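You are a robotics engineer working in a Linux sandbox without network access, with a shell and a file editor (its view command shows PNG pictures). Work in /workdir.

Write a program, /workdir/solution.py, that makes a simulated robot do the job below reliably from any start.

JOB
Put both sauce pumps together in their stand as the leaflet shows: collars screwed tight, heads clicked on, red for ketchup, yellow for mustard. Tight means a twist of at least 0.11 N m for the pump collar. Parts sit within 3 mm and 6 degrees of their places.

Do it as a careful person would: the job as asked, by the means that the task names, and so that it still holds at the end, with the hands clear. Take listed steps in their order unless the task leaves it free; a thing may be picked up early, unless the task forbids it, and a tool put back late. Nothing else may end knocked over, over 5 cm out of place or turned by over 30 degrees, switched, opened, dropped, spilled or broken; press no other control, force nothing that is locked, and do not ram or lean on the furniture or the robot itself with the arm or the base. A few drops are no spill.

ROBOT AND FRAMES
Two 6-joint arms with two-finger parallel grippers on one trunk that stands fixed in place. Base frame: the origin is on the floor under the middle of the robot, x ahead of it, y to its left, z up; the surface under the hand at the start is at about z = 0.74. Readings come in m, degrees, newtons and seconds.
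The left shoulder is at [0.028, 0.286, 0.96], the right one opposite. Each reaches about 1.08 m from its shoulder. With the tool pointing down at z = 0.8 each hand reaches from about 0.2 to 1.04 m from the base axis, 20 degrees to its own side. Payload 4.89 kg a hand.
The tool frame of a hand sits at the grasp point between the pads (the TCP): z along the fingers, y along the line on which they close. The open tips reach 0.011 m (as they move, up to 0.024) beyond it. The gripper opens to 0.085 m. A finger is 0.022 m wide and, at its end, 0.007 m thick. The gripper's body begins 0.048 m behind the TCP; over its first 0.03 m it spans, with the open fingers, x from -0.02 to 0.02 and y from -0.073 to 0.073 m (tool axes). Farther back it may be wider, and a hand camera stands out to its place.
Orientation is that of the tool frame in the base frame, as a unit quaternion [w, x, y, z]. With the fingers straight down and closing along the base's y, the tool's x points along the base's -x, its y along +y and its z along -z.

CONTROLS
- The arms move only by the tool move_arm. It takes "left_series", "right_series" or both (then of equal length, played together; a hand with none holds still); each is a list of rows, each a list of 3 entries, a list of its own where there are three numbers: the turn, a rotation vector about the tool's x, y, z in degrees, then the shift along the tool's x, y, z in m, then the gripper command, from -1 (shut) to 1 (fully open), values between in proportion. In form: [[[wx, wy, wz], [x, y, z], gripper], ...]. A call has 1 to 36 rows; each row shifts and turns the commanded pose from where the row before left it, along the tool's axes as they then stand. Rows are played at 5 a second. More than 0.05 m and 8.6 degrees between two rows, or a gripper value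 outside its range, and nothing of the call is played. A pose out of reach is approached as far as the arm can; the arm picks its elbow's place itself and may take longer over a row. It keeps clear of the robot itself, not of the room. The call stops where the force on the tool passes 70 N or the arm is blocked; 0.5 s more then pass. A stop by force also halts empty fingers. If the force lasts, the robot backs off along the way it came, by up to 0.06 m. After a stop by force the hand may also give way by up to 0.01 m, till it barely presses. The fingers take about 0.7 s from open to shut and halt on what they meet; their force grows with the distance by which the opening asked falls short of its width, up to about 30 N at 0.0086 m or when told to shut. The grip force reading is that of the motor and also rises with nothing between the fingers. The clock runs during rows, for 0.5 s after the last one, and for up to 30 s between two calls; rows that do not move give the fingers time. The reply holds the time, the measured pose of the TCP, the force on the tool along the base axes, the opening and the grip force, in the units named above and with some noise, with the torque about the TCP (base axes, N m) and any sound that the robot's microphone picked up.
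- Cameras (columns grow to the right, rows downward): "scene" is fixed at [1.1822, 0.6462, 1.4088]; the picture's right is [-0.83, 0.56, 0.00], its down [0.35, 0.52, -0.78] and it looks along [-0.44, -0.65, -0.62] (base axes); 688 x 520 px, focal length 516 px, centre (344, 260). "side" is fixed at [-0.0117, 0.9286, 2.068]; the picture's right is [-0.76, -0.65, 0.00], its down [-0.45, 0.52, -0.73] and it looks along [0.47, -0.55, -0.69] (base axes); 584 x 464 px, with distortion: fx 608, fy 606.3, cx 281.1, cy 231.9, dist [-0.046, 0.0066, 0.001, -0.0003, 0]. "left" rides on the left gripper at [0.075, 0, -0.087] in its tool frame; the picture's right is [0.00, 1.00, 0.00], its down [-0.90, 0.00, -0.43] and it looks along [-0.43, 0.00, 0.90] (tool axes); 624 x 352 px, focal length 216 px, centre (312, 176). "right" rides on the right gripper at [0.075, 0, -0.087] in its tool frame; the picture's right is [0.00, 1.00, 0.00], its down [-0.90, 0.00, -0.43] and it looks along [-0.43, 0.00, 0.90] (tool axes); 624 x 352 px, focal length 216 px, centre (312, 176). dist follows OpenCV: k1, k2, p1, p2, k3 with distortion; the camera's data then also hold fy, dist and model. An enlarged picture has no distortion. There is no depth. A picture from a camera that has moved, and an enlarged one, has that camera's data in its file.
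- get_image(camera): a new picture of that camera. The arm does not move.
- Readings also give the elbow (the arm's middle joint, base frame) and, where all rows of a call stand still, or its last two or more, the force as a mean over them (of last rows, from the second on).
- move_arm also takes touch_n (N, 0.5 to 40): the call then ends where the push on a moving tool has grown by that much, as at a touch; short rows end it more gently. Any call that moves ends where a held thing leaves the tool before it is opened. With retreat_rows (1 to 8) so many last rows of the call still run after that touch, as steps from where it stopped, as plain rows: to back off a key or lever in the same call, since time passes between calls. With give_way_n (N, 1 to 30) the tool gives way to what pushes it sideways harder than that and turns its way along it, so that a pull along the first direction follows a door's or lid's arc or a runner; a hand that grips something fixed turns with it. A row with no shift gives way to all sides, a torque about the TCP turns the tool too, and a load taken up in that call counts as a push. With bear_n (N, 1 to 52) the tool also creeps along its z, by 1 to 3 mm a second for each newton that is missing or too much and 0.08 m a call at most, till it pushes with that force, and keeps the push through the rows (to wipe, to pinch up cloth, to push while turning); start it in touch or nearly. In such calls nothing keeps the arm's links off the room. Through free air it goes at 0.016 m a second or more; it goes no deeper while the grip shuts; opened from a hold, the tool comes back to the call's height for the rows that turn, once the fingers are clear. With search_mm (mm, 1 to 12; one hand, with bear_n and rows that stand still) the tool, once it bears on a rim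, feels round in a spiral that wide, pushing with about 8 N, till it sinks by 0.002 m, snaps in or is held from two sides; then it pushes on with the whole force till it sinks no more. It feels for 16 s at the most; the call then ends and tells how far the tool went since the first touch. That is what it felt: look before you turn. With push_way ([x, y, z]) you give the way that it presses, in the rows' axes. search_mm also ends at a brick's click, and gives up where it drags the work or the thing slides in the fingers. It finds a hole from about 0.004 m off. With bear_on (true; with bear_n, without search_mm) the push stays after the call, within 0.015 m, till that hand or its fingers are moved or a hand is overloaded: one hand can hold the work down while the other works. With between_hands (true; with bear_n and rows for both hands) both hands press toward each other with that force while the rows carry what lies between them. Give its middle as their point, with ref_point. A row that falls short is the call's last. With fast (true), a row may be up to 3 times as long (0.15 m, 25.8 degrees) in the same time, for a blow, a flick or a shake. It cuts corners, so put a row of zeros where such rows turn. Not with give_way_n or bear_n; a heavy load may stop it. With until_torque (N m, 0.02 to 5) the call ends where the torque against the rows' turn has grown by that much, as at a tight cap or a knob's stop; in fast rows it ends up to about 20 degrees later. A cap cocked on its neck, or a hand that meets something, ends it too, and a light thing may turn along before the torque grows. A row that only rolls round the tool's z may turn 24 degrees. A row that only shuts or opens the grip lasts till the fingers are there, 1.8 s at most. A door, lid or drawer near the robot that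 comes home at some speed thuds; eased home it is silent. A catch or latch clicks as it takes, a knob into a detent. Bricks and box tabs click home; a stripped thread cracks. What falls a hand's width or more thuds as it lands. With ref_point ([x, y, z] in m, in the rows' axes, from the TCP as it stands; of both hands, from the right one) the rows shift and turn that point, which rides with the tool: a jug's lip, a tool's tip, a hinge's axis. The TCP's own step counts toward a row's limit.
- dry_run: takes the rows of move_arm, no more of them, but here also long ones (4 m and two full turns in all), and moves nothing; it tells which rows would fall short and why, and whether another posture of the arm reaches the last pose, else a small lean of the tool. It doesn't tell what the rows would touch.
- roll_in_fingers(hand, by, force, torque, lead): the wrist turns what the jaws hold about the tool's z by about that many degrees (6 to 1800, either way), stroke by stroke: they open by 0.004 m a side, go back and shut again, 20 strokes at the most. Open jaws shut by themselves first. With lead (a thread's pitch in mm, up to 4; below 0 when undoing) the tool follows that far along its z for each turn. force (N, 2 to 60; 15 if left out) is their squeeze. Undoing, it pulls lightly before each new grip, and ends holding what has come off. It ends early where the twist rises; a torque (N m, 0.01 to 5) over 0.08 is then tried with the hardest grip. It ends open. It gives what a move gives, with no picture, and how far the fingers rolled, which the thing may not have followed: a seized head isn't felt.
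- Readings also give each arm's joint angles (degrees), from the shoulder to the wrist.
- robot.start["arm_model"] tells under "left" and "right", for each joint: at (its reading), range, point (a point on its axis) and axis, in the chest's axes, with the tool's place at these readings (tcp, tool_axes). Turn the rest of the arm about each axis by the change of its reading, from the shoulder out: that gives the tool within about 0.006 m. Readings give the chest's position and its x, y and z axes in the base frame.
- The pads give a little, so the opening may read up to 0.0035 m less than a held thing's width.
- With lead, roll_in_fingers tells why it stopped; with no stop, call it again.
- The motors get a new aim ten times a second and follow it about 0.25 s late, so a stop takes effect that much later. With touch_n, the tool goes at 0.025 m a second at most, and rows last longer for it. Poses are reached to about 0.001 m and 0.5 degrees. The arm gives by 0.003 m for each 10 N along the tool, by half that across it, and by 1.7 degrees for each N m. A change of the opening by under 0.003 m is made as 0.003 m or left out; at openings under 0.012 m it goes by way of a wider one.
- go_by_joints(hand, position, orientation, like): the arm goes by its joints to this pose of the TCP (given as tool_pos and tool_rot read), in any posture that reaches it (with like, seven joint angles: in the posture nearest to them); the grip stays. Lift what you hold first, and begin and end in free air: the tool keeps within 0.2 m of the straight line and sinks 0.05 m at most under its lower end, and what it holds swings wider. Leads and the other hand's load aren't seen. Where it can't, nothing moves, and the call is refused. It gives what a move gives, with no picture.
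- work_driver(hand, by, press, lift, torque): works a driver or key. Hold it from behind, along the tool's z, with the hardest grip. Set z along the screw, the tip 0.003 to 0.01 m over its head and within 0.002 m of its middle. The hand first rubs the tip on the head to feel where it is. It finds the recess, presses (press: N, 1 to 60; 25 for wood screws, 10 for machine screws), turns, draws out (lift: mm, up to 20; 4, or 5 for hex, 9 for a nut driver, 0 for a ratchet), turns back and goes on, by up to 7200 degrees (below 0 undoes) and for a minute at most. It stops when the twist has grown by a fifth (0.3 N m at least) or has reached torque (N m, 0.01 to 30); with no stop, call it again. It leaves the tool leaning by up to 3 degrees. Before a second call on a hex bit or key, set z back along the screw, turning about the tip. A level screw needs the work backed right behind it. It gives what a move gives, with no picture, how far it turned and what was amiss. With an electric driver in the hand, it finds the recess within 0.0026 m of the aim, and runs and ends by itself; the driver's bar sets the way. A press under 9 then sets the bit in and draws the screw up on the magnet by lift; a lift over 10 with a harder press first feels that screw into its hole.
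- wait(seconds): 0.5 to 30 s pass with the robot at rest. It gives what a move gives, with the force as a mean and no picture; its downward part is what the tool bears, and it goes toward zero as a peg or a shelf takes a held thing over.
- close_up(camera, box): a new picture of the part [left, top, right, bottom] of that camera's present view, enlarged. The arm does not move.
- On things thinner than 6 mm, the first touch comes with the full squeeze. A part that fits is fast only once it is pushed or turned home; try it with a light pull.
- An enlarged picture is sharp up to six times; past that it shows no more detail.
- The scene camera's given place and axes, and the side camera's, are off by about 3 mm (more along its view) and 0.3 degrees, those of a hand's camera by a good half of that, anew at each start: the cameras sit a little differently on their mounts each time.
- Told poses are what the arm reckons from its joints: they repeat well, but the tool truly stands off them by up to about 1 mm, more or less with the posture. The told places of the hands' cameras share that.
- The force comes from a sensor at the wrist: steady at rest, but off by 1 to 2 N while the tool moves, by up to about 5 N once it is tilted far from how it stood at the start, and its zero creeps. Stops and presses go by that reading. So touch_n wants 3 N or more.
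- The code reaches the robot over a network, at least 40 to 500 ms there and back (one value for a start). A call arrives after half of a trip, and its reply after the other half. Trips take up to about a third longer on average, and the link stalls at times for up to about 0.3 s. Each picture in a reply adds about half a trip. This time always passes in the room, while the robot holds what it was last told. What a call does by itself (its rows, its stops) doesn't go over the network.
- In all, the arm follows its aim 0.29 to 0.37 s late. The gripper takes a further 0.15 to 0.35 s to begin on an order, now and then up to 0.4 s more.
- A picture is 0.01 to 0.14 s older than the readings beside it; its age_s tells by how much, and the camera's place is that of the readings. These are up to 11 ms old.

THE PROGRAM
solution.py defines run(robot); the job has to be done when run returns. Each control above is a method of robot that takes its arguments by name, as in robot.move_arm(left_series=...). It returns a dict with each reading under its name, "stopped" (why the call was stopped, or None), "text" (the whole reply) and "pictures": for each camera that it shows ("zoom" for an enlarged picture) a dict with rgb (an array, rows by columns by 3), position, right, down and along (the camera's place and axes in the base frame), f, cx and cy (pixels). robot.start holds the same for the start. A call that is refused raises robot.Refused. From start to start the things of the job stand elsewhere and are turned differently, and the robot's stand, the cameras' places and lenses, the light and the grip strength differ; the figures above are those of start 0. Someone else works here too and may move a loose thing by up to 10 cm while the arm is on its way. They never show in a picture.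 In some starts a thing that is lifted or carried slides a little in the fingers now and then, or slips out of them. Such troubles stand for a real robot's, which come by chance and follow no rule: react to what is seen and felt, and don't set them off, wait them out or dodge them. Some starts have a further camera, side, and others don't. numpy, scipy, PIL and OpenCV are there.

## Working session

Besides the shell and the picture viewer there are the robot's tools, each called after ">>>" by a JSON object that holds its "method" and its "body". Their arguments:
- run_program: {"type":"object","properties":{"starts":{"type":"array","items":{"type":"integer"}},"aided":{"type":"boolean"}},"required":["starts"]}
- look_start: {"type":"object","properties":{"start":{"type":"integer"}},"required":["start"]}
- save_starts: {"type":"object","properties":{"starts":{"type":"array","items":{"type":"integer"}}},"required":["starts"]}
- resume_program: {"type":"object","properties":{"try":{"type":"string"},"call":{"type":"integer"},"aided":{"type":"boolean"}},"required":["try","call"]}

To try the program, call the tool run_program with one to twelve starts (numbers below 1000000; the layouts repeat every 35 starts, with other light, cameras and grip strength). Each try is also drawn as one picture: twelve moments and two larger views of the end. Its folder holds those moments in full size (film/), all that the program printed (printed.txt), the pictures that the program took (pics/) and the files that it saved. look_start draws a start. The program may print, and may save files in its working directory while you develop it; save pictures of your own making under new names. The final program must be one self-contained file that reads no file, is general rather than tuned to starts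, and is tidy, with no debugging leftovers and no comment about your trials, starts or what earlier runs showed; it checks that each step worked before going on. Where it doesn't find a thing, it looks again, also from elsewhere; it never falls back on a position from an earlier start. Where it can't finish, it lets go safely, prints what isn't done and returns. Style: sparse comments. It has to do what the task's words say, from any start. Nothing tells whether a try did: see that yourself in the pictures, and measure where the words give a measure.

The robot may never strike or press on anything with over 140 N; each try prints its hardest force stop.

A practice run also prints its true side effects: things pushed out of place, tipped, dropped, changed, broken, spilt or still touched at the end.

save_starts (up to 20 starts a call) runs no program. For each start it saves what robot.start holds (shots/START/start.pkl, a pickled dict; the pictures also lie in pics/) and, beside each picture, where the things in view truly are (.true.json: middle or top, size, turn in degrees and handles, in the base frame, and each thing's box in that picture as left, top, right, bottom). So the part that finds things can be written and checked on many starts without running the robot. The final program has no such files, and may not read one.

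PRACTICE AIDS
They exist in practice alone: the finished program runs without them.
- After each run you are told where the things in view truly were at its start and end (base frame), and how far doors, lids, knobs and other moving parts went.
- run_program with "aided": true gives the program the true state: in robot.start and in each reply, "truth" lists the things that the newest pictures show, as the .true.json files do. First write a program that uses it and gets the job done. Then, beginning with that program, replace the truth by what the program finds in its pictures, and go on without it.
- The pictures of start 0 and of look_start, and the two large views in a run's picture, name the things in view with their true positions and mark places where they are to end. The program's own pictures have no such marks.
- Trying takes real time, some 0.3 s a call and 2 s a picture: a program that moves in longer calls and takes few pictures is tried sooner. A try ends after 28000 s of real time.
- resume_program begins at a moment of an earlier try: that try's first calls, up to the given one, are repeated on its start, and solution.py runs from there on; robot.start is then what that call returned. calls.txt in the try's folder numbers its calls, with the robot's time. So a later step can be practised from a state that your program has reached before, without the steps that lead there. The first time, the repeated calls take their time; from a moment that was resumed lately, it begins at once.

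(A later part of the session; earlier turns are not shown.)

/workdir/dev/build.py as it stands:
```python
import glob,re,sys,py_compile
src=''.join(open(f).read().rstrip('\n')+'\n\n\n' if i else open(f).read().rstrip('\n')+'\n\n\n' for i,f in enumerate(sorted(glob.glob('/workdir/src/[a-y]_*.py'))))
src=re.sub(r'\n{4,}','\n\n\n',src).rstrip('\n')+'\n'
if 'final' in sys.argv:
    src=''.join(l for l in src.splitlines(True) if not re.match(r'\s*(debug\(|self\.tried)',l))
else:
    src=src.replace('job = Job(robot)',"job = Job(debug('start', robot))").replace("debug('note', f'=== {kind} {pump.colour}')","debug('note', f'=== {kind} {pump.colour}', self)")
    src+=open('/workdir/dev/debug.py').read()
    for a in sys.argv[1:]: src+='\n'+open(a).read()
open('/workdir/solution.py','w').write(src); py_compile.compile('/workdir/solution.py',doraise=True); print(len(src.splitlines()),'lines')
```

```bash
cd /workdir; sed -n 1850,2130p solution.py; cp -r src bak/src_046; cp solution.py bak/solution_046.py
```

```text
            ring = apply(trial.T, (around(r, z, 40) + (x, y, 0)) * MM)
            return np.percentile(sample(grey, view.project(ring)[0][None]), 70)

        if part.kind == 'ball':
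            return brightness(4, 20) > 0.5 * brightness(11, 55)
        return min(brightness(10, 23, x, y) for x in steps for y in steps) > 0.33 * brightness(11, 55)

    def landed(self, pump, kind):
        """Looks on the pump for a part that is nowhere on the table, and returns it if it sits right there."""
        part, hand = Thing(kind, pump.seat(kind), pump.colour), self.nearest_hand(at(pump.seat(kind)))
        self.things.append(part)
        if kind not in SUNKEN:
            self.go(hand, self.viewpoint(hand, at(pump.mouth(kind)) + around(0.012, 0.01), 0.2, (55, 70)))
            self.post_watcher(hand, pump, kind, hand.aim)
        return part if self.seated(hand, pump, part) else None

    # ------------------------------------------------------------ putting on

    def align(self, hand, pump):
        """Brings the held part over its mouth, by what both cameras show."""
        part = hand.held
        way = self.placing(hand, part, hand.hold, hand.width, pump)[1]
        for _ in range(4):
            if way is None:
                break
            self.post_watcher(hand, pump, part.kind, way.hover, way.final, way.away)
            if not close(hand.aim, way.hover, 0.02, 10):
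                self.go(hand, shifted(way.hover, UP * 0.025))
            arrived = self.creep(hand, (way.hover, 0.005), (way.hover, 1))
            views = self.observe(hand, pump, part)
            slid = [shifted(part.T, -UP * length) for length in (0.009, 0.018)]
            swung = [turned(part.T, at(hand.aim, z=0.012), hand.aim[:3, 1] * turn)
                     for turn in (-18, 18) if part.kind != 'ball']
            if not self.measure(part, views, *slid, *swung):
                break
            hand.hold = inverse(part.T) @ views[0].tool
            way = self.placing(hand, part, hand.hold, hand.width, pump)[1]
            if arrived and way and close(hand.aim, way.hover, 0.003, 2.5):
                return way
        self.set_down(hand)
        raise Missing(f'the {part.kind} could not be lined up as it was held')

    def lower(self, hand, way, probes):
        """Lowers the held part through its mouth, feeling beside it where it catches, and tells whether it went in."""
        depth = (way.entry - way.final)[2, 3]
        # A collar that has met the thread must not be lifted again: the barrel would come with it.
        enough = {'head': depth - 0.001, 'collar': 0.008}.get(hand.held.kind, 0.002)
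        end = way.final if way.drop else shifted(way.final, -UP * 0.0012)
        legs = [(way.hover, 0.001), (way.hover, 1), (shifted(way.entry, UP * 0.004), 0.004)]
        if depth > 0.02:
            legs += [(shifted(way.entry, -UP * 0.004), 0.0015), (shifted(way.final, UP * 0.008), 0.004)]
        self.creep(hand, *[leg for leg in legs if leg[0][2, 3] > way.final[2, 3]], (end, 0.0015))
        for probe in [*probes, None]:
            short = (self.tool(hand) - way.final)[2, 3]
            if short < enough or probe is None:
                return short < enough
            start = shifted(way.final, probe + UP * (short + 0.002))
            self.play({hand: [shifted(hand.aim, UP * 0.002), start, start]})
            self.creep(hand, (shifted(end, probe), 0.0015))

    def click(self, hand, pump, way):
        """Pushes a head home; if the grip is too weak for that, the fingertips press on its top."""
        self.creep(hand, (shifted(hand.aim, -UP * 0.02), 0.0015), touch=24)
        heard, head = 'snap' in self.reading['text'], hand.held
        self.back_off(hand, way.opening, BACK_OFF)
        head.T = pump.seat('head')
        if not heard:
            top = at(head.T, z=head.shape.height + fingertip(0))
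            poses = frame(top, -UP, heading(np.arange(0, 360, 30)))
            costs = strain(hand.name, poses, shifted(poses, UP * BACK_OFF)) + travel(hand.name, hand.aim, poses)
            press = poses[np.argmin(costs)]
            self.go(hand, shifted(press, UP * 0.035))
            self.fingers(hand, 0)
            self.creep(hand, (shifted(press, UP * 0.012), 0.004), (shifted(press, -UP * 0.01), 0.0015), touch=28)
            self.play({hand: line(hand.aim, shifted(press, UP * BACK_OFF), 0.01)})
            self.fingers(hand, OPEN)

    def insert(self, hand, pump):
        part = hand.held
        for probes in ((), PROBES):
            way = self.align(hand, pump)
            if self.lower(hand, way, probes):
                break
            self.play({hand: line(hand.aim, way.hover, 0.005)})
        else:
            raise Trouble(f'the {part.kind} caught on its way down')
        if part.kind == 'head':
            self.click(hand, pump, way)
        else:
            self.back_off(hand, way.opening, BACK_OFF)
            part.T = shifted(part.T, -UP * way.drop)
        if not self.seated(hand, pump, part):
            raise Missing(f'the {part.kind} does not sit right')
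        return part

    def put_on(self, pump, kind):
        hand, part = next((hand for hand in self.hands.values() if hand.held), None), None
        one_short = len(self.loose(kind)) < sum(kind not in other.parts for other in self.pumps)
        if hand is None and one_short and not any(map(pump.bears, self.loose(kind))):
            part = self.landed(pump, kind)
        pump.parts[kind] = part or self.insert(hand or self.fetch(pump, kind), pump)

    # ------------------------------------------------------------ the collar

    @contextmanager
    def reached_in(self, hand, goal, opening, length):
        """The hand goes straight on to the goal, and lets go and draws back whatever happens there."""
        try:
            if not self.creep(hand, (goal @ pose(-UP * length), 0.002), (goal, 0.005)):
                raise Trouble(f'the {hand.name} hand met something at the pump')
            yield
        finally:
            self.back_off(hand, opening, length)

    def clamp(self, hand, width):
        self.fingers(hand, 0)
        if not holds(hand.gap, width):
            raise Trouble(f'the {hand.name} hand has no hold at the pump')

    def offset(self, view, thing, spread, starts=(0,)):
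        """How far a built part is off its known place, as this picture has it."""
        others = self.others(thing)
        trials = [fit(Thing(thing.kind, shifted(thing.T, start)), [view], spread, others, 600) for start in starts]
        trial = max(trials, key=lambda trial: trial.score)
        if trial.score < 0.2:
            raise Missing(f'the {thing.kind} is not where it was')
        return (trial.T - thing.T)[:3, 3]

    def screw(self, turner, first, span):
        """One stroke on the collar, in small steps once it bites. Tells whether the collar got tight."""
        def turned_on(T, degrees, pitch=PITCH):
            return shifted(turned(T, at(T, z=TURN_PIVOT), -UP * degrees), -UP * pitch * degrees / 360)

        def torque():
            lever = TURN_PIVOT * turner.aim[:3, 2]
            return (self.read(turner, 'ft_torque') - np.cross(lever, self.read(turner, 'force')))[2]

        self.play({turner: [turner.aim] * 2})
        idle, used, twist, bites = torque(), 0, 0, 0
        self.clamp(turner, TURN_WIDTH)
        while twist < TIGHT and used < span + (12 if bites else -4):
            if bites:
                self.play({turner: [turned_on(turner.aim, 3 if twist > 0.1 else 6)] * 3})
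            else:
                turns = np.linspace(0, span - used, int((span - used) / 8) + 2)[1:]
                if not self.play({turner: [turned_on(turner.aim, turn) for turn in turns]}, until_torque=0.08):
                    bites = 5
            used = wrap(bearing(first[:3, 1]) - bearing(turner.aim[:3, 1]) - 150) + 150
            twist = abs(torque() - idle)
            bites = 4 if twist > 0.06 else max(bites - 1, 0)
        if twist < TIGHT:
            self.fingers(turner, TURN_OPENING)
            self.play({turner: [turned_on(first, turn, 0) for turn in np.arange(used, 0, -STROKE_STEP)] + [first] * 2})
        return twist >= TIGHT

    def side_look(self, hand, pump):
        """How far the pump is off its known place, and how high the collar stands over the barrel's hexagon."""
        cover, collar = pump.parts['cover'], pump.parts['collar']
        view = self.look(hand, np.vstack([body(cover), body(collar)]))
        off = self.offset(view, cover, freedom((0.001, 0.002, 0.001), 0, hand.aim[:3, :3]))
        collar.T = pump.seat('collar', TIGHT_HEIGHT)
        gap = (self.offset(view, collar, freedom(0.001, 0), off + np.outer((0, 0.003, 0.006), UP)) - off)[2]
        collar.T = shifted(collar.T, UP * gap)
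        return off, gap

    def on_collar(self, hand, collar, grip):
        """The grip on the collar, corrected by a look from where the hand hovers."""
        view = self.look(hand, body(collar) + 0.01 * unit(body(collar) - collar.middle))
        off = self.offset(view, collar, freedom((0.002, 0.002, 0.001), 0))
        return shifted(grip, (at(collar.T) + off - at(grip, z=TURN_PIVOT)) * (1, 1, 0))

    def screw_down(self, turner, collar, stroke):
        self.go(turner, stroke[0] @ pose(-UP * TURN_AWAY), TURN_OPENING, make_room=False)
        first, span = self.on_collar(turner, collar, stroke[0]), STROKE_STEP * (len(stroke) - 1)
        with self.reached_in(turner, first, TURN_OPENING, TURN_AWAY):
            return any(self.screw(turner, first, span) for _ in range(1400 // span))

    def tighten(self, pump):
        """One hand keeps the barrel from turning while the other screws the collar down."""
        holder, hold, stroke = self.wrench(pump, self.refused)
        self.refused.append(hold)
        turner, across = self.other(holder), hold[:3, 1]
        if clearance(turner.name, turner.aim, turner.skin(0.012), arm_solids(holder.name, hold, OPEN)) < 0.02:
            self.park(turner)
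        self.go(holder, hold @ pose(-UP * HOLD_AWAY), HOLD_OPENING)
        off, gap = self.side_look(holder, pump)
        if not pump.tight:
            with self.reached_in(holder, shifted(hold, across * (across @ off)), HOLD_OPENING, HOLD_AWAY):
                self.clamp(holder, HOLD_WIDTH)
                pump.tight = self.screw_down(turner, pump.parts['collar'], stroke)
            _, gap = self.side_look(holder, pump)
        pump.tight = pump.tight and gap < 0.002
        if not pump.tight:
            raise Trouble('the collar is not down and tight')

    def off_axis(self, hand, pump, grips):
        """How far the collar stands off the middle of its well, by two looks that each tell this across their sight."""
        stand, collar, spread = pump.parts['stand'], pump.parts['collar'], freedom(0.002, 0)
        well, starts, across = at(pump.seat('jar')), [0, *around(0.004, 0, 6)], []
        for grip in grips:
            self.go(hand, grip @ pose(-UP * TURN_AWAY), TURN_OPENING)
            view = self.look(hand, np.vstack([body(collar), well + around(0.055, 0), well + around(0.055, 0.042)]))
            off = at(collar.T) + self.offset(view, collar, spread, starts) - well - self.offset(view, stand, spread)
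            across.append(grip[:3, 1] @ off)
        off = np.r_[np.linalg.solve(grips[:, :2, 1], across), 0]
        pump.stand_over(well + off)
        return off

    def centre(self, pump):
        """The play of jar, cover and barrel adds up: shifts the barrel, by its collar, over the middle of the well."""
        hand, grips = self.crossed_grips(pump)
        self.make_room(hand, *grips)
        for tolerance in (0.0007, 0.0008, 0.001, 0.0015):
            off = self.off_axis(hand, pump, grips)
            if np.linalg.norm(off) < tolerance:
                return
            grips = grips[::-1]
            with self.reached_in(hand, self.on_collar(hand, pump.parts['collar'], grips[0]), TURN_OPENING, TURN_AWAY):
                self.clamp(hand, TURN_WIDTH)
                self.creep(hand, (shifted(hand.aim, -off), 0.001))
                pump.stand_over(at(pump.seat('jar')))
        raise Trouble('the pump does not stand over the middle of its well')

    # ------------------------------------------------------------ the whole

    def persist(self, step, *arguments):
        """Does a step; after a mishap does it again, with a new look round where that may help."""
        unsure, self.mistaken, self.refused = not self.things, [], []
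        for attempt in range(ATTEMPTS):
            try:
                if unsure:
                    self.look_round()
                return step(*arguments)
            except Trouble as trouble:
                print(f'Mishap: {trouble}.')
                unsure = isinstance(trouble, Missing) or attempt % 2 == 1 or not self.things
        raise Trouble('too many mishaps')

    def work(self):
        self.calibrate()
        for kind in SEATS:
            for pump in self.pumps:
                self.persist(self.put_on, pump, kind)
                if kind == 'collar':
                    self.persist(self.tighten, pump)
                    with suppress(Trouble):
                        self.persist(self.centre, pump)

    def stand_clear(self):
        for hand in self.hands.values():
            with suppress(Trouble):
                if hand.held:
                    self.set_down(hand)
            with suppress(Trouble):
                if hand.held:
                    self.creep(hand, (shifted(hand.aim, UP * (TABLE - lowest(hand.held))), 0.005), touch=4)
                    self.back_off(hand, min(hand.width + 0.016, OPEN), BACK_OFF)
        for hand in self.hands.values():
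            with suppress(Trouble):
                self.park(hand)

    def left_to_do(self):
        for pump in self.pumps:
            steps = [f'put on the {kind}' for kind in SEATS if kind not in pump.parts]
            if not pump.tight:
                steps.append('tighten the collar')
            if steps:
                yield f'Not done on the {pump.colour} pump: ' + ', '.join(steps) + '.'


def run(robot):
    job = Job(robot)
    try:
        job.work()
    except Exception as error:
        print(f'Stopped: {error}.')
    job.stand_clear()
    print('\n'.join(job.left_to_do()) or 'Both pumps are assembled.')
```

```bash
cd /workdir; python3 dev/build.py
```

```text
2247 lines
```

>>> {"method": "run_program", "body": {"starts": [136,115], "aided": true}}

```text
start 136: the program ran to its end; ended at 1094 s after 479 calls; force stops 0; side effects: none; picture: runs/046_start136/film.png
truly, at the start (base frame, m): sauce pump stand middle [0.765, 0.01, 0.765], turned -94.0 degrees; sauce jar middle [0.944, 0.403, 0.79], turned 67.0 degrees; steel jar cover middle [0.88, 0.225, 0.759], turned -90.0 degrees; pump barrel middle [0.612, 0.326, 0.758], turned -143.0 degrees; valve ball middle [0.811, 0.23, 0.756], turned -174.0 degrees; pump spring middle [0.736, 0.318, 0.773], turned -176.0 degrees; pump plunger middle [0.807, 0.35, 0.787], turned 13.0 degrees; sauce jar middle [0.926, -0.408, 0.79], turned 3.0 degrees; steel jar cover middle [0.846, -0.196, 0.759], turned 1.0 degrees; pump barrel middle [0.695, -0.158, 0.801], turned -118.0 degrees; valve ball middle [0.791, -0.31, 0.756], turned -71.0 degrees; pump spring middle [0.667, -0.418, 0.765], turned 73.0 degrees; pump plunger middle [0.73, -0.387, 0.787], turned -3.0 degrees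; pump collar middle [0.65, 0.163, 0.753], turned -51.0 degrees; red pump head middle [0.647, 0.362, 0.759], turned -77.0 degrees; pump collar middle [0.701, -0.271, 0.756], turned -90.0 degrees
truly, at the end (base frame, m): sauce pump stand middle [0.765, 0.01, 0.765], turned -94.0 degrees; sauce jar middle [0.77, 0.07, 0.79], turned 15.0 degrees; steel jar cover middle [0.769, 0.071, 0.838], turned -136.0 degrees; pump barrel middle [0.769, 0.071, 0.817], turned 91.0 degrees; valve ball middle [0.768, 0.071, 0.777], turned 144.0 degrees; pump spring middle [0.769, 0.071, 0.812], turned 122.0 degrees; pump plunger middle [0.769, 0.071, 0.876], turned -164.0 degrees; sauce jar middle [0.76, -0.05, 0.79], turned 108.0 degrees; steel jar cover middle [0.76, -0.05, 0.838], turned 1.0 degrees; pump barrel middle [0.761, -0.049, 0.817], turned -136.0 degrees; valve ball middle [0.761, -0.049, 0.777], turned -57.0 degrees; pump spring middle [0.761, -0.049, 0.812], turned -22.0 degrees; pump plunger middle [0.762, -0.048, 0.876], turned 70.0 degrees; pump collar middle [0.769, 0.071, 0.867], turned -100.0 degrees; red pump head middle [0.753, 0.073, 0.916], turned -93.0 degrees; pump collar middle [0.761, -0.049, 0.867], turned 152.0 degrees
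Mishap: the ball could not be lined up as it was held.
Mishap: the spring has slipped out.
Both pumps are assembled.

start 115: the program ran to its end; ended at 1075 s after 438 calls; force stops 0; side effects: none; picture: runs/046_start115/film.png
truly, at the start (base frame, m): sauce pump stand middle [0.727, 0.018, 0.765], turned -85.0 degrees; sauce jar middle [0.893, 0.418, 0.789], turned -14.0 degrees; steel jar cover middle [0.86, 0.282, 0.759], turned -16.0 degrees; pump barrel middle [0.778, 0.399, 0.801], turned 110.0 degrees; valve ball middle [0.836, 0.186, 0.756], turned 125.0 degrees; pump spring middle [0.697, 0.258, 0.773], turned 92.0 degrees; pump plunger middle [0.775, 0.285, 0.787], turned -90.0 degrees; sauce jar middle [0.875, -0.35, 0.79], turned -70.0 degrees; steel jar cover middle [0.88, -0.225, 0.759], turned -90.0 degrees; pump barrel middle [0.678, -0.17, 0.801], turned -72.0 degrees; valve ball middle [0.727, -0.353, 0.756], turned 8.0 degrees; pump spring middle [0.784, -0.26, 0.773], turned 140.0 degrees; pump plunger middle [0.805, -0.173, 0.787], turned 37.0 degrees; pump collar middle [0.676, 0.185, 0.756], turned 73.0 degrees; red pump head middle [0.673, 0.429, 0.754], turned -156.0 degrees; pump collar middle [0.712, -0.255, 0.756], turned -129.0 degrees
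truly, at the end (base frame, m): sauce pump stand middle [0.727, 0.018, 0.765], turned -85.0 degrees; sauce jar middle [0.721, 0.078, 0.79], turned -95.0 degrees; steel jar cover middle [0.722, 0.077, 0.838], turned -16.0 degrees; pump barrel middle [0.722, 0.078, 0.817], turned 74.0 degrees; valve ball middle [0.722, 0.078, 0.777], turned 161.0 degrees; pump spring middle [0.722, 0.077, 0.812], turned 52.0 degrees; pump plunger middle [0.721, 0.078, 0.876], turned -90.0 degrees; sauce jar middle [0.731, -0.042, 0.79], turned 34.0 degrees; steel jar cover middle [0.732, -0.042, 0.838], turned -90.0 degrees; pump barrel middle [0.732, -0.041, 0.817], turned -73.0 degrees; pump spring middle [0.732, -0.041, 0.812], turned 172.0 degrees; pump plunger middle [0.732, -0.042, 0.876], turned 36.0 degrees; pump collar middle [0.722, 0.078, 0.867], turned 157.0 degrees; red pump head middle [0.704, 0.076, 0.915], turned -85.0 degrees; pump collar middle [0.732, -0.041, 0.867], turned -31.0 degrees; yellow pump head middle [0.716, -0.043, 0.916], turned -85.0 degrees
Both pumps are assembled.
```

```bash
cd /workdir; export OMP_NUM_THREADS=1; python3 dev/endoff.py 046; cat dev/endoff.py; python3 dev/build.py final; python3 /tmp/lint.py; cmp solution.py bak/solution_046.py; ls runs/046_start136
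```

```text
046_start115 red [-0.3 -0.7] [ 0.8  0.2] [-0.2  0.2] [-0.2  0.2] [ 0.8  0.2] [-0.3 -0.7] [-0.2  0.2]
046_start115 yel [ 0.1 -1.2] [ 0.2 -0.2] [-0.8 -0.2] [-0.8 -0.2] [-0.8 -0.2] [ 0.2 -0.2] [-0.8 -0.2]
046_start136 red [-0.2  0.8] [-1.1 -0.3] [-1.1 -0.3] [-1.1 -1.3] [-1.1 -0.3] [-1.1 -0.3] [-1.1 -0.3]
046_start136 yel [ 0.2 -0.8] [ 0.2 -0.8] [-0.9  0.1] [-0.9  0.1] [-0.9  0.1] [-1.9  1.1] [-0.9  0.1]
(-1, 'sauce jar') [-0.2  0. ] [ 0.   0.8] max 0.8
(-1, 'steel jar cover') [-0.2 -0.1] [ 1.   0.2] max 1.2
(-1, 'pump barrel') [-0.7 -0. ] [ 0.5  0.3] max 1.2
(-1, 'valve ball') [-0.6 -0.5] [ 0.4  0.8] max 1.6
(-1, 'pump spring') [-0.2 -0.1] [ 1.   0.2] max 1.2
(-1, 'pump plunger') [-0.7 -0.5] [ 0.4  0.2] max 1.2
(-1, 'pump collar') [-0.7 -0. ] [ 0.5  0.3] max 1.2
(1, 'sauce jar') [ 0.2 -1. ] [ 0.   0.2] max 1.3
(1, 'steel jar cover') [ 0.2 -0.5] [ 0.   0.3] max 0.8
(1, 'pump barrel') [-0.8 -0. ] [ 0.   0.1] max 0.9
(1, 'valve ball') [-0.8 -0. ] [ 0.   0.1] max 0.9
(1, 'pump spring') [-0.8 -0. ] [ 0.   0.1] max 0.9
(1, 'pump plunger') [-0.9  0.4] [ 1.1  0.7] max 2.2
(1, 'pump collar') [-0.8 -0. ] [ 0.   0.1] max 0.9
import pickle,glob,sys,numpy as np
np.set_printoptions(precision=1,suppress=True,linewidth=200,sign=' ')
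K=['sauce jar','steel jar cover','pump barrel','valve ball','pump spring','pump plunger','pump collar']
allv={}
for run in sorted(glob.glob('runs/'+sys.argv[1]+'_start*')):
    fs=sorted(glob.glob(run+'/fits/*.pkl'))
    if not fs: continue
    tr=pickle.load(open(fs[-1],'rb'))['truth']
    st=[t for t in tr if 'stand' in t['name']]
    if not st: continue
    st=st[0]; a=np.radians(st['yaw']); R=np.array([[np.cos(a),np.sin(a)],[-np.sin(a),np.cos(a)]])
    for s in (-1,1):
        row=[]
        for k in K:
            c=[R@(np.array(t['centre'][:2])-st['centre'][:2])*1000-(60*s,0) for t in tr if t['name']==k]
            c=[x for x in c if np.linalg.norm(x)<10]
            if c: row.append(f'{c[0]}'); allv.setdefault((s,k),[]).append(c[0])
        print(run[5:],'red' if s<0 else 'yel',' '.join(row))
for k,v in allv.items():
    v=np.array(v); print(k,v.mean(0),v.std(0),'max',np.linalg.norm(v,axis=1).max().round(1))
2127 lines
unused top run
undefined set()
calls.txt
film
film.png
fits
log.txt
ov
pics
printed.txt
solution.py
state
```

>>> {"method": "run_program", "body": {"starts": [1400,1401,1402,1403,1404,1405,1406,1407,1408,1409,1410,1411]}}

```text
start 1400: the program ran to its end; ended at 873 s after 389 calls; force stops 0; side effects: none; picture: runs/047_start1400/film.png
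truly, at the start (base frame, m): sauce pump stand middle [0.755, -0.042, 0.765], turned -107.0 degrees; sauce jar middle [0.965, 0.309, 0.79], turned 76.0 degrees; steel jar cover middle [0.93, 0.175, 0.759], turned -90.0 degrees; pump barrel middle [0.803, 0.284, 0.801], turned 2.0 degrees; valve ball middle [0.814, 0.201, 0.756], turned -21.0 degrees; pump spring middle [0.846, 0.344, 0.773], turned -174.0 degrees; pump plunger middle [0.858, 0.27, 0.787], turned -95.0 degrees; sauce jar middle [0.977, -0.455, 0.79], turned -55.0 degrees; steel jar cover middle [0.928, -0.266, 0.759], turned -15.0 degrees; pump barrel middle [0.843, -0.443, 0.801], turned 75.0 degrees; valve ball middle [0.831, -0.205, 0.748], turned -21.0 degrees; pump spring middle [0.666, -0.456, 0.75], turned 79.0 degrees; pump plunger middle [0.807, -0.168, 0.748], turned 1.0 degrees; pump collar middle [0.696, 0.241, 0.754], turned 86.0 degrees; red pump head middle [0.732, 0.329, 0.759], turned -91.0 degrees; pump collar middle [0.72, -0.319, 0.756], turned 151.0 degrees
truly, at the end (base frame, m): sauce pump stand middle [0.755, -0.042, 0.765], turned -107.0 degrees; sauce jar middle [0.774, 0.016, 0.79], turned 2.0 degrees; steel jar cover middle [0.774, 0.016, 0.838], turned -75.0 degrees; pump barrel middle [0.773, 0.016, 0.817], turned 17.0 degrees; valve ball middle [0.773, 0.017, 0.777], turned 43.0 degrees; pump spring middle [0.773, 0.017, 0.812], turned 133.0 degrees; pump plunger middle [0.774, 0.017, 0.876], turned 115.0 degrees; sauce jar middle [0.737, -0.1, 0.79], turned 49.0 degrees; steel jar cover middle [0.737, -0.101, 0.838], turned 0.0 degrees; pump barrel middle [0.737, -0.099, 0.817], turned 37.0 degrees; valve ball middle [0.737, -0.099, 0.777], turned -81.0 degrees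; pump spring middle [0.737, -0.1, 0.812], turned -4.0 degrees; pump plunger middle [0.738, -0.1, 0.876], turned -85.0 degrees; pump collar middle [0.773, 0.016, 0.867], turned 91.0 degrees; red pump head middle [0.757, 0.023, 0.915], turned -107.0 degrees; pump collar middle [0.737, -0.099, 0.867], turned -158.0 degrees
Both pumps are assembled.

start 1401: the program ran to its end; ended at 1011 s after 417 calls; force stops 0; side effects: none; picture: runs/047_start1401/film.png
truly, at the start (base frame, m): sauce pump stand middle [0.654, -0.062, 0.765], turned -94.0 degrees; sauce jar middle [0.917, 0.373, 0.789], turned -56.0 degrees; steel jar cover middle [0.88, 0.175, 0.759], turned -90.0 degrees; pump barrel middle [0.792, 0.354, 0.801], turned -56.0 degrees; valve ball middle [0.725, 0.271, 0.756], turned -13.0 degrees; pump spring middle [0.675, 0.252, 0.773], turned -26.0 degrees; pump plunger middle [0.779, 0.118, 0.787], turned -5.0 degrees; sauce jar middle [0.873, -0.398, 0.79], turned -128.0 degrees; steel jar cover middle [0.847, -0.219, 0.759], turned -78.0 degrees; pump barrel middle [0.775, -0.41, 0.801], turned -90.0 degrees; valve ball middle [0.563, -0.316, 0.748], turned 132.0 degrees; pump spring middle [0.765, -0.22, 0.773], turned 159.0 degrees; pump plunger middle [0.715, -0.24, 0.787], turned -63.0 degrees; pump collar middle [0.73, 0.119, 0.756], turned 178.0 degrees; red pump head middle [0.709, 0.382, 0.753], turned -139.0 degrees; pump collar middle [0.716, -0.333, 0.756], turned 77.0 degrees
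truly, at the end (base frame, m): sauce pump stand middle [0.654, -0.062, 0.765], turned -94.0 degrees; sauce jar middle [0.659, -0.002, 0.79], turned -113.0 degrees; steel jar cover middle [0.659, -0.003, 0.838], turned -90.0 degrees; pump barrel middle [0.659, -0.002, 0.817], turned -60.0 degrees; valve ball middle [0.659, -0.002, 0.777], turned 71.0 degrees; pump spring middle [0.659, -0.002, 0.812], turned 12.0 degrees; pump plunger middle [0.659, -0.001, 0.876], turned -80.0 degrees; sauce jar middle [0.652, -0.121, 0.79], turned -9.0 degrees; steel jar cover middle [0.652, -0.121, 0.838], turned -78.0 degrees; pump barrel middle [0.651, -0.122, 0.817], turned -74.0 degrees; valve ball middle [0.652, -0.122, 0.777], turned -148.0 degrees; pump spring middle [0.651, -0.122, 0.812], turned -179.0 degrees; pump plunger middle [0.652, -0.122, 0.876], turned -92.0 degrees; pump collar middle [0.659, -0.002, 0.867], turned 152.0 degrees; red pump head middle [0.642, 0.0, 0.915], turned -92.0 degrees; pump collar middle [0.651, -0.122, 0.867], turned 85.0 degrees
Mishap: the jar is not where it was.
Both pumps are assembled.

start 1402: the program ran to its end; ended at 1043 s after 485 calls; force stops 0; side effects: none; picture: runs/047_start1402/film.png
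truly, at the start (base frame, m): sauce pump stand middle [0.741, 0.009, 0.765], turned -98.0 degrees; sauce jar middle [0.874, 0.393, 0.79], turned -67.0 degrees; steel jar cover middle [0.88, 0.225, 0.759], turned -90.0 degrees; pump barrel middle [0.762, 0.328, 0.801], turned -105.0 degrees; valve ball middle [0.676, 0.173, 0.756], turned -146.0 degrees; pump spring middle [0.919, 0.298, 0.773], turned 158.0 degrees; pump plunger middle [0.767, 0.177, 0.787], turned -16.0 degrees; sauce jar middle [0.885, -0.416, 0.79], turned 161.0 degrees; steel jar cover middle [0.88, -0.225, 0.759], turned -90.0 degrees; pump barrel middle [0.699, -0.17, 0.801], turned 152.0 degrees; valve ball middle [0.846, -0.174, 0.756], turned 123.0 degrees; pump spring middle [0.751, -0.245, 0.773], turned 104.0 degrees; pump plunger middle [0.74, -0.292, 0.787], turned -54.0 degrees; pump collar middle [0.722, 0.254, 0.756], turned 8.0 degrees; red pump head middle [0.681, 0.374, 0.759], turned -43.0 degrees; pump collar middle [0.648, -0.244, 0.754], turned -21.0 degrees
truly, at the end (base frame, m): sauce pump stand middle [0.741, 0.009, 0.765], turned -98.0 degrees; sauce jar middle [0.75, 0.07, 0.79], turned -173.0 degrees; steel jar cover middle [0.749, 0.069, 0.838], turned -121.0 degrees; pump barrel middle [0.749, 0.069, 0.817], turned -105.0 degrees; valve ball middle [0.749, 0.068, 0.777], turned -131.0 degrees; pump spring middle [0.749, 0.069, 0.812], turned 157.0 degrees; pump plunger middle [0.749, 0.069, 0.876], turned -46.0 degrees; sauce jar middle [0.733, -0.051, 0.79], turned -22.0 degrees; steel jar cover middle [0.733, -0.05, 0.838], turned 39.0 degrees; pump barrel middle [0.732, -0.05, 0.817], turned 164.0 degrees; valve ball middle [0.733, -0.05, 0.777], turned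 89.0 degrees; pump spring middle [0.732, -0.05, 0.812], turned 70.0 degrees; pump plunger middle [0.733, -0.05, 0.876], turned -105.0 degrees; pump collar middle [0.749, 0.069, 0.867], turned -45.0 degrees; red pump head middle [0.733, 0.071, 0.915], turned -98.0 degrees; pump collar middle [0.732, -0.05, 0.867], turned 16.0 degrees
Mishap: the cover has slipped out.
Mishap: the plunger has slipped out.
Both pumps are assembled.

start 1403: the program ran to its end; ended at 899 s after 405 calls; force stops 0; side effects: none; picture: runs/047_start1403/film.png
truly, at the start (base frame, m): sauce pump stand middle [0.811, 0.009, 0.765], turned -88.0 degrees; sauce jar middle [0.959, 0.417, 0.789], turned 152.0 degrees; steel jar cover middle [0.93, 0.225, 0.759], turned -90.0 degrees; pump barrel middle [0.825, 0.36, 0.801], turned -90.0 degrees; valve ball middle [0.853, 0.237, 0.756], turned -38.0 degrees; pump spring middle [0.715, 0.138, 0.75], turned 0.0 degrees; pump plunger middle [0.859, 0.304, 0.787], turned 40.0 degrees; sauce jar middle [0.998, -0.391, 0.789], turned 127.0 degrees; steel jar cover middle [0.93, -0.225, 0.759], turned -90.0 degrees; pump barrel middle [0.647, -0.234, 0.758], turned 111.0 degrees; valve ball middle [0.76, -0.154, 0.748], turned 2.0 degrees; pump spring middle [0.884, -0.394, 0.773], turned 22.0 degrees; pump plunger middle [0.646, -0.272, 0.748], turned -82.0 degrees; pump collar middle [0.738, 0.269, 0.756], turned 26.0 degrees; red pump head middle [0.74, 0.425, 0.754], turned -153.0 degrees; pump collar middle [0.75, -0.28, 0.756], turned -90.0 degrees
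truly, at the end (base frame, m): sauce pump stand middle [0.811, 0.009, 0.765], turned -88.0 degrees; sauce jar middle [0.811, 0.069, 0.79], turned 51.0 degrees; steel jar cover middle [0.811, 0.069, 0.838], turned -82.0 degrees; pump barrel middle [0.81, 0.069, 0.817], turned -105.0 degrees; valve ball middle [0.81, 0.069, 0.777], turned -87.0 degrees; pump spring middle [0.81, 0.069, 0.812], turned -33.0 degrees; pump plunger middle [0.81, 0.07, 0.876], turned 26.0 degrees; sauce jar middle [0.812, -0.051, 0.79], turned 167.0 degrees; steel jar cover middle [0.811, -0.051, 0.838], turned -92.0 degrees; pump barrel middle [0.812, -0.051, 0.817], turned 1.0 degrees; valve ball middle [0.812, -0.05, 0.777], turned 81.0 degrees; pump spring middle [0.812, -0.05, 0.812], turned 45.0 degrees; pump plunger middle [0.811, -0.05, 0.876], turned 161.0 degrees; pump collar middle [0.81, 0.069, 0.867], turned 42.0 degrees; red pump head middle [0.792, 0.07, 0.915], turned -89.0 degrees; pump collar middle [0.812, -0.051, 0.867], turned -174.0 degrees
Both pumps are assembled.

start 1404: the program ran to its end; ended at 842 s after 389 calls; force stops 0; side effects: none; picture: runs/047_start1404/film.png
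truly, at the start (base frame, m): sauce pump stand middle [0.765, -0.005, 0.765], turned -91.0 degrees; sauce jar middle [0.989, 0.417, 0.789], turned -104.0 degrees; steel jar cover middle [0.93, 0.225, 0.759], turned -90.0 degrees; pump barrel middle [0.787, 0.46, 0.758], turned 180.0 degrees; valve ball middle [0.767, 0.181, 0.756], turned 56.0 degrees; pump spring middle [0.854, 0.2, 0.773], turned 99.0 degrees; pump plunger middle [0.904, 0.347, 0.787], turned 21.0 degrees; sauce jar middle [1.002, -0.404, 0.788], turned -86.0 degrees; steel jar cover middle [0.93, -0.225, 0.759], turned -90.0 degrees; pump barrel middle [0.824, -0.167, 0.801], turned -176.0 degrees; valve ball middle [0.822, -0.252, 0.756], turned 133.0 degrees; pump spring middle [0.884, -0.418, 0.765], turned 170.0 degrees; pump plunger middle [0.81, -0.462, 0.748], turned 6.0 degrees; pump collar middle [0.692, 0.254, 0.753], turned 102.0 degrees; red pump head middle [0.758, 0.317, 0.759], turned 0.0 degrees; pump collar middle [0.737, -0.274, 0.756], turned 42.0 degrees
truly, at the end (base frame, m): sauce pump stand middle [0.765, -0.005, 0.765], turned -91.0 degrees; sauce jar middle [0.765, 0.056, 0.79], turned -171.0 degrees; steel jar cover middle [0.765, 0.056, 0.838], turned -106.0 degrees; pump barrel middle [0.766, 0.056, 0.817], turned 33.0 degrees; valve ball middle [0.766, 0.056, 0.777], turned 61.0 degrees; pump spring middle [0.766, 0.056, 0.812], turned 128.0 degrees; pump plunger middle [0.766, 0.056, 0.876], turned 16.0 degrees; sauce jar middle [0.763, -0.066, 0.79], turned -50.0 degrees; steel jar cover middle [0.763, -0.065, 0.838], turned -75.0 degrees; pump barrel middle [0.764, -0.065, 0.817], turned 165.0 degrees; valve ball middle [0.764, -0.065, 0.777], turned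 57.0 degrees; pump spring middle [0.764, -0.065, 0.812], turned 164.0 degrees; pump plunger middle [0.764, -0.065, 0.876], turned 60.0 degrees; pump collar middle [0.766, 0.056, 0.867], turned 93.0 degrees; red pump head middle [0.75, 0.057, 0.916], turned -91.0 degrees; pump collar middle [0.764, -0.064, 0.867], turned 50.0 degrees
Both pumps are assembled.

start 1405: the program ran to its end; ended at 896 s after 380 calls; force stops 0; side effects: none; picture: runs/047_start1405/film.png
truly, at the start (base frame, m): sauce pump stand middle [0.704, 0.012, 0.765], turned -93.0 degrees; sauce jar middle [0.913, 0.399, 0.79], turned 145.0 degrees; steel jar cover middle [0.88, 0.225, 0.759], turned -90.0 degrees; pump barrel middle [0.776, 0.316, 0.801], turned -136.0 degrees; valve ball middle [0.699, 0.186, 0.756], turned -157.0 degrees; pump spring middle [0.695, 0.279, 0.773], turned -117.0 degrees; pump plunger middle [0.644, 0.182, 0.779], turned 157.0 degrees; sauce jar middle [0.88, -0.34, 0.79], turned -90.0 degrees; steel jar cover middle [0.857, -0.22, 0.759], turned 24.0 degrees; pump barrel middle [0.715, -0.334, 0.801], turned 17.0 degrees; valve ball middle [0.758, -0.153, 0.748], turned -167.0 degrees; pump spring middle [0.716, -0.282, 0.773], turned -4.0 degrees; pump plunger middle [0.586, -0.195, 0.748], turned -78.0 degrees; pump collar middle [0.786, 0.398, 0.756], turned -170.0 degrees; red pump head middle [0.665, 0.406, 0.753], turned 8.0 degrees; pump collar middle [0.713, -0.158, 0.755], turned 176.0 degrees
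truly, at the end (base frame, m): sauce pump stand middle [0.704, 0.012, 0.765], turned -93.0 degrees; sauce jar middle [0.707, 0.072, 0.79], turned 56.0 degrees; steel jar cover middle [0.708, 0.072, 0.838], turned -122.0 degrees; pump barrel middle [0.707, 0.071, 0.817], turned -166.0 degrees; valve ball middle [0.707, 0.072, 0.777], turned -113.0 degrees; pump spring middle [0.707, 0.071, 0.812], turned -162.0 degrees; pump plunger middle [0.706, 0.072, 0.876], turned 112.0 degrees; sauce jar middle [0.701, -0.049, 0.79], turned 15.0 degrees; steel jar cover middle [0.701, -0.048, 0.838], turned 9.0 degrees; pump barrel middle [0.701, -0.049, 0.817], turned 1.0 degrees; valve ball middle [0.7, -0.049, 0.777], turned -62.0 degrees; pump spring middle [0.701, -0.049, 0.812], turned 1.0 degrees; pump plunger middle [0.701, -0.048, 0.876], turned 138.0 degrees; pump collar middle [0.707, 0.071, 0.867], turned -87.0 degrees; red pump head middle [0.689, 0.072, 0.915], turned -92.0 degrees; pump collar middle [0.701, -0.049, 0.867], turned 123.0 degrees
Both pumps are assembled.

start 1406: the program ran to its end; ended at 977 s after 431 calls; force stops 0; side effects: none; picture: runs/047_start1406/film.png
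truly, at the start (base frame, m): sauce pump stand middle [0.72, 0.005, 0.765], turned -92.0 degrees; sauce jar middle [0.846, 0.424, 0.788], turned 130.0 degrees; steel jar cover middle [0.88, 0.225, 0.759], turned -90.0 degrees; pump barrel middle [0.716, 0.361, 0.801], turned 69.0 degrees; valve ball middle [0.797, 0.265, 0.756], turned -34.0 degrees; pump spring middle [0.681, 0.139, 0.755], turned -12.0 degrees; pump plunger middle [0.803, 0.193, 0.787], turned -178.0 degrees; sauce jar middle [0.951, -0.363, 0.788], turned 126.0 degrees; steel jar cover middle [0.88, -0.225, 0.759], turned -90.0 degrees; pump barrel middle [0.775, -0.175, 0.801], turned -91.0 degrees; valve ball middle [0.718, -0.152, 0.748], turned 176.0 degrees; pump spring middle [0.684, -0.172, 0.773], turned -11.0 degrees; pump plunger middle [0.69, -0.28, 0.787], turned 42.0 degrees; pump collar middle [0.73, 0.28, 0.756], turned -27.0 degrees; red pump head middle [0.63, 0.357, 0.754], turned -84.0 degrees; pump collar middle [0.821, -0.324, 0.756], turned 12.0 degrees
truly, at the end (base frame, m): sauce pump stand middle [0.72, 0.005, 0.765], turned -92.0 degrees; sauce jar middle [0.722, 0.065, 0.79], turned 29.0 degrees; steel jar cover middle [0.722, 0.065, 0.838], turned -121.0 degrees; pump barrel middle [0.722, 0.064, 0.817], turned 75.0 degrees; valve ball middle [0.722, 0.065, 0.777], turned -4.0 degrees; pump spring middle [0.722, 0.064, 0.812], turned -45.0 degrees; pump plunger middle [0.722, 0.064, 0.876], turned 92.0 degrees; sauce jar middle [0.718, -0.056, 0.79], turned 156.0 degrees; steel jar cover middle [0.718, -0.055, 0.838], turned -135.0 degrees; pump barrel middle [0.719, -0.055, 0.817], turned -137.0 degrees; valve ball middle [0.718, -0.055, 0.777], turned 124.0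 degrees; pump spring middle [0.719, -0.055, 0.812], turned -44.0 degrees; pump plunger middle [0.719, -0.055, 0.876], turned 56.0 degrees; pump collar middle [0.722, 0.064, 0.867], turned -18.0 degrees; red pump head middle [0.706, 0.064, 0.916], turned -92.0 degrees; pump collar middle [0.719, -0.055, 0.867], turned 122.0 degrees
Mishap: the jar is not where it was.
Both pumps are assembled.

start 1407: the program ran to its end; ended at 955 s after 376 calls; force stops 0; side effects: none; picture: runs/047_start1407/film.png
truly, at the start (base frame, m): sauce pump stand middle [0.78, 0.05, 0.765], turned -90.0 degrees; sauce jar middle [0.947, 0.425, 0.789], turned 22.0 degrees; steel jar cover middle [0.88, 0.275, 0.759], turned -90.0 degrees; pump barrel middle [0.811, 0.378, 0.801], turned -77.0 degrees; valve ball middle [0.685, 0.465, 0.748], turned -11.0 degrees; pump spring middle [0.844, 0.435, 0.773], turned -67.0 degrees; pump plunger middle [0.717, 0.301, 0.787], turned -38.0 degrees; sauce jar middle [0.951, -0.304, 0.788], turned 29.0 degrees; steel jar cover middle [0.88, -0.175, 0.759], turned -90.0 degrees; pump barrel middle [0.671, -0.41, 0.758], turned -84.0 degrees; valve ball middle [0.812, -0.13, 0.756], turned 95.0 degrees; pump spring middle [0.733, -0.227, 0.773], turned 124.0 degrees; pump plunger middle [0.758, -0.101, 0.779], turned 164.0 degrees; pump collar middle [0.753, 0.208, 0.755], turned 101.0 degrees; red pump head middle [0.775, 0.46, 0.759], turned -70.0 degrees; pump collar middle [0.699, -0.159, 0.756], turned -177.0 degrees
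truly, at the end (base frame, m): sauce pump stand middle [0.78, 0.05, 0.765], turned -90.0 degrees; sauce jar middle [0.781, 0.109, 0.79], turned -41.0 degrees; steel jar cover middle [0.781, 0.109, 0.838], turned -83.0 degrees; pump barrel middle [0.781, 0.11, 0.817], turned -43.0 degrees; valve ball middle [0.781, 0.111, 0.777], turned 64.0 degrees; pump spring middle [0.781, 0.11, 0.812], turned 174.0 degrees; pump plunger middle [0.781, 0.11, 0.876], turned 8.0 degrees; sauce jar middle [0.78, -0.01, 0.79], turned 64.0 degrees; steel jar cover middle [0.781, -0.011, 0.838], turned -120.0 degrees; pump barrel middle [0.78, -0.01, 0.817], turned 9.0 degrees; valve ball middle [0.78, -0.01, 0.777], turned -134.0 degrees; pump spring middle [0.781, -0.01, 0.812], turned 121.0 degrees; pump plunger middle [0.781, -0.01, 0.876], turned 135.0 degrees; pump collar middle [0.781, 0.11, 0.867], turned -177.0 degrees; red pump head middle [0.764, 0.109, 0.916], turned -90.0 degrees; pump collar middle [0.78, -0.01, 0.867], turned -78.0 degrees
Both pumps are assembled.

start 1408: the program ran to its end; ended at 944 s after 392 calls; force stops 0; side effects: none; picture: runs/047_start1408/film.png
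truly, at the start (base frame, m): sauce pump stand middle [0.699, 0.037, 0.765], turned -96.0 degrees; sauce jar middle [0.883, 0.432, 0.79], turned -102.0 degrees; steel jar cover middle [0.88, 0.275, 0.759], turned -90.0 degrees; pump barrel middle [0.609, 0.298, 0.758], turned 46.0 degrees; valve ball middle [0.737, 0.335, 0.756], turned -120.0 degrees; pump spring middle [0.755, 0.187, 0.75], turned 172.0 degrees; pump plunger middle [0.759, 0.376, 0.787], turned -7.0 degrees; sauce jar middle [0.903, -0.371, 0.789], turned 25.0 degrees; steel jar cover middle [0.865, -0.173, 0.759], turned -102.0 degrees; pump barrel middle [0.647, -0.369, 0.793], turned -165.0 degrees; valve ball middle [0.658, -0.152, 0.756], turned -70.0 degrees; pump spring middle [0.644, -0.199, 0.765], turned -10.0 degrees; pump plunger middle [0.743, -0.35, 0.787], turned 33.0 degrees; pump collar middle [0.675, 0.33, 0.756], turned -22.0 degrees; red pump head middle [0.764, 0.485, 0.752], turned -174.0 degrees; pump collar middle [0.717, -0.25, 0.756], turned 99.0 degrees
truly, at the end (base frame, m): sauce pump stand middle [0.699, 0.037, 0.765], turned -96.0 degrees; sauce jar middle [0.704, 0.097, 0.79], turned 166.0 degrees; steel jar cover middle [0.704, 0.097, 0.838], turned -87.0 degrees; pump barrel middle [0.704, 0.097, 0.817], turned 151.0 degrees; valve ball middle [0.704, 0.096, 0.777], turned -166.0 degrees; pump spring middle [0.704, 0.097, 0.812], turned 135.0 degrees; pump plunger middle [0.704, 0.097, 0.876], turned -130.0 degrees; sauce jar middle [0.693, -0.023, 0.79], turned -164.0 degrees; steel jar cover middle [0.693, -0.023, 0.838], turned -114.0 degrees; pump barrel middle [0.693, -0.023, 0.817], turned -133.0 degrees; valve ball middle [0.693, -0.023, 0.777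], turned -86.0 degrees; pump spring middle [0.693, -0.023, 0.812], turned -10.0 degrees; pump plunger middle [0.693, -0.024, 0.876], turned 36.0 degrees; pump collar middle [0.704, 0.097, 0.867], turned -59.0 degrees; red pump head middle [0.686, 0.099, 0.915], turned -95.0 degrees; pump collar middle [0.693, -0.023, 0.867], turned 131.0 degrees
Both pumps are assembled.

start 1409: the program ran to its end; ended at 1607 s after 911 calls; force stops 0; side effects: none; picture: runs/047_start1409/film.png
truly, at the start (base frame, m): sauce pump stand middle [0.66, 0.003, 0.765], turned -64.0 degrees; sauce jar middle [0.888, 0.353, 0.79], turned 12.0 degrees; steel jar cover middle [0.88, 0.225, 0.759], turned -90.0 degrees; pump barrel middle [0.776, 0.404, 0.801], turned 21.0 degrees; valve ball middle [0.724, 0.275, 0.756], turned -140.0 degrees; pump spring middle [0.671, 0.22, 0.773], turned 139.0 degrees; pump plunger middle [0.74, 0.219, 0.787], turned -160.0 degrees; sauce jar middle [0.946, -0.385, 0.789], turned 31.0 degrees; steel jar cover middle [0.88, -0.225, 0.759], turned -90.0 degrees; pump barrel middle [0.663, -0.369, 0.801], turned 61.0 degrees; valve ball middle [0.784, -0.244, 0.756], turned -79.0 degrees; pump spring middle [0.905, -0.15, 0.765], turned -149.0 degrees; pump plunger middle [0.737, -0.221, 0.787], turned -88.0 degrees; pump collar middle [0.649, 0.283, 0.755], turned -104.0 degrees; red pump head middle [0.659, 0.392, 0.759], turned -119.0 degrees; pump collar middle [0.7, -0.28, 0.756], turned -90.0 degrees
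truly, at the end (base frame, m): sauce pump stand middle [0.66, 0.003, 0.765], turned -64.0 degrees; sauce jar middle [0.634, 0.057, 0.79], turned -62.0 degrees; steel jar cover middle [0.634, 0.056, 0.838], turned -75.0 degrees; pump barrel middle [0.634, 0.057, 0.817], turned 16.0 degrees; valve ball middle [0.635, 0.057, 0.777], turned 144.0 degrees; pump spring middle [0.635, 0.057, 0.812], turned 107.0 degrees; pump plunger middle [0.634, 0.057, 0.876], turned -158.0 degrees; sauce jar middle [0.687, -0.052, 0.79], turned 59.0 degrees; steel jar cover middle [0.687, -0.051, 0.838], turned -119.0 degrees; pump barrel middle [0.687, -0.051, 0.817], turned 71.0 degrees; valve ball middle [0.687, -0.05, 0.777], turned 15.0 degrees; pump spring middle [0.687, -0.051, 0.812], turned -139.0 degrees; pump plunger middle [0.686, -0.051, 0.876], turned -77.0 degrees; pump collar middle [0.687, -0.051, 0.867], turned -163.0 degrees; red pump head middle [0.62, 0.05, 0.916], turned -65.0 degrees; pump collar middle [0.634, 0.057, 0.867], turned 69.0 degrees
Mishap: the ball could not be lined up as it was held.
Mishap: the collar is not where it was.
Mishap: the collar is not where it was.
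Mishap: the collar is not where it was.
Mishap: the collar is not where it was.
Mishap: the collar is not where it was.
Mishap: the collar is not where it was.
Mishap: the collar is not where it was.
Mishap: no collar is to be seen.
Both pumps are assembled.

start 1410: the program ran to its end; ended at 838 s after 377 calls; force stops 0; side effects: none; picture: runs/047_start1410/film.png
truly, at the start (base frame, m): sauce pump stand middle [0.727, 0.018, 0.765], turned -85.0 degrees; sauce jar middle [0.893, 0.418, 0.789], turned -14.0 degrees; steel jar cover middle [0.86, 0.282, 0.759], turned -16.0 degrees; pump barrel middle [0.778, 0.399, 0.801], turned 110.0 degrees; valve ball middle [0.836, 0.186, 0.756], turned 125.0 degrees; pump spring middle [0.697, 0.258, 0.773], turned 92.0 degrees; pump plunger middle [0.775, 0.285, 0.787], turned -90.0 degrees; sauce jar middle [0.875, -0.35, 0.79], turned -70.0 degrees; steel jar cover middle [0.88, -0.225, 0.759], turned -90.0 degrees; pump barrel middle [0.678, -0.17, 0.801], turned -72.0 degrees; valve ball middle [0.727, -0.353, 0.756], turned 8.0 degrees; pump spring middle [0.784, -0.26, 0.773], turned 140.0 degrees; pump plunger middle [0.805, -0.173, 0.787], turned 37.0 degrees; pump collar middle [0.676, 0.185, 0.756], turned 73.0 degrees; red pump head middle [0.673, 0.429, 0.754], turned -156.0 degrees; pump collar middle [0.712, -0.255, 0.756], turned -129.0 degrees
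truly, at the end (base frame, m): sauce pump stand middle [0.727, 0.018, 0.765], turned -85.0 degrees; sauce jar middle [0.723, 0.079, 0.79], turned -104.0 degrees; steel jar cover middle [0.723, 0.078, 0.838], turned -1.0 degrees; pump barrel middle [0.722, 0.079, 0.817], turned 76.0 degrees; valve ball middle [0.722, 0.078, 0.777], turned 176.0 degrees; pump spring middle [0.723, 0.079, 0.812], turned 141.0 degrees; pump plunger middle [0.722, 0.08, 0.876], turned -74.0 degrees; sauce jar middle [0.731, -0.042, 0.79], turned 35.0 degrees; steel jar cover middle [0.732, -0.042, 0.838], turned -105.0 degrees; pump barrel middle [0.732, -0.042, 0.817], turned -75.0 degrees; pump spring middle [0.732, -0.042, 0.812], turned 179.0 degrees; pump plunger middle [0.732, -0.041, 0.876], turned 29.0 degrees; pump collar middle [0.723, 0.079, 0.867], turned 154.0 degrees; red pump head middle [0.706, 0.079, 0.916], turned -86.0 degrees; pump collar middle [0.732, -0.042, 0.867], turned -82.0 degrees; yellow pump head middle [0.716, -0.042, 0.916], turned -86.0 degrees
Both pumps are assembled.

start 1411: the program ran to its end; ended at 899 s after 416 calls; force stops 0; side effects: none; picture: runs/047_start1411/film.png
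truly, at the start (base frame, m): sauce pump stand middle [0.745, -0.01, 0.765], turned -90.0 degrees; sauce jar middle [0.88, 0.356, 0.79], turned 54.0 degrees; steel jar cover middle [0.88, 0.225, 0.759], turned -90.0 degrees; pump barrel middle [0.749, 0.463, 0.758], turned 99.0 degrees; valve ball middle [0.699, 0.15, 0.748], turned 56.0 degrees; pump spring middle [0.802, 0.195, 0.773], turned 110.0 degrees; pump plunger middle [0.803, 0.246, 0.787], turned -57.0 degrees; sauce jar middle [0.913, -0.427, 0.788], turned 152.0 degrees; steel jar cover middle [0.88, -0.225, 0.759], turned -90.0 degrees; pump barrel middle [0.815, -0.354, 0.801], turned -82.0 degrees; valve ball middle [0.896, -0.292, 0.756], turned 94.0 degrees; pump spring middle [0.677, -0.168, 0.773], turned 31.0 degrees; pump plunger middle [0.682, -0.403, 0.787], turned -77.0 degrees; pump collar middle [0.649, 0.241, 0.755], turned 33.0 degrees; red pump head middle [0.682, 0.412, 0.759], turned -152.0 degrees; pump collar middle [0.747, -0.176, 0.756], turned -8.0 degrees
truly, at the end (base frame, m): sauce pump stand middle [0.745, -0.01, 0.765], turned -90.0 degrees; sauce jar middle [0.745, 0.05, 0.79], turned -21.0 degrees; steel jar cover middle [0.745, 0.051, 0.838], turned -89.0 degrees; pump barrel middle [0.745, 0.05, 0.817], turned -30.0 degrees; valve ball middle [0.745, 0.05, 0.777], turned 118.0 degrees; pump spring middle [0.745, 0.05, 0.812], turned 133.0 degrees; pump plunger middle [0.744, 0.051, 0.876], turned -69.0 degrees; sauce jar middle [0.745, -0.071, 0.79], turned -102.0 degrees; steel jar cover middle [0.746, -0.07, 0.838], turned -120.0 degrees; pump barrel middle [0.745, -0.07, 0.817], turned -75.0 degrees; valve ball middle [0.744, -0.07, 0.777], turned -175.0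 degrees; pump spring middle [0.745, -0.07, 0.812], turned 79.0 degrees; pump plunger middle [0.745, -0.07, 0.876], turned -2.0 degrees; pump collar middle [0.745, 0.05, 0.867], turned 0.0 degrees; red pump head middle [0.727, 0.051, 0.915], turned -90.0 degrees; pump collar middle [0.745, -0.07, 0.867], turned 58.0 degrees
Mishap: the head could not be taken.
Both pumps are assembled.
```

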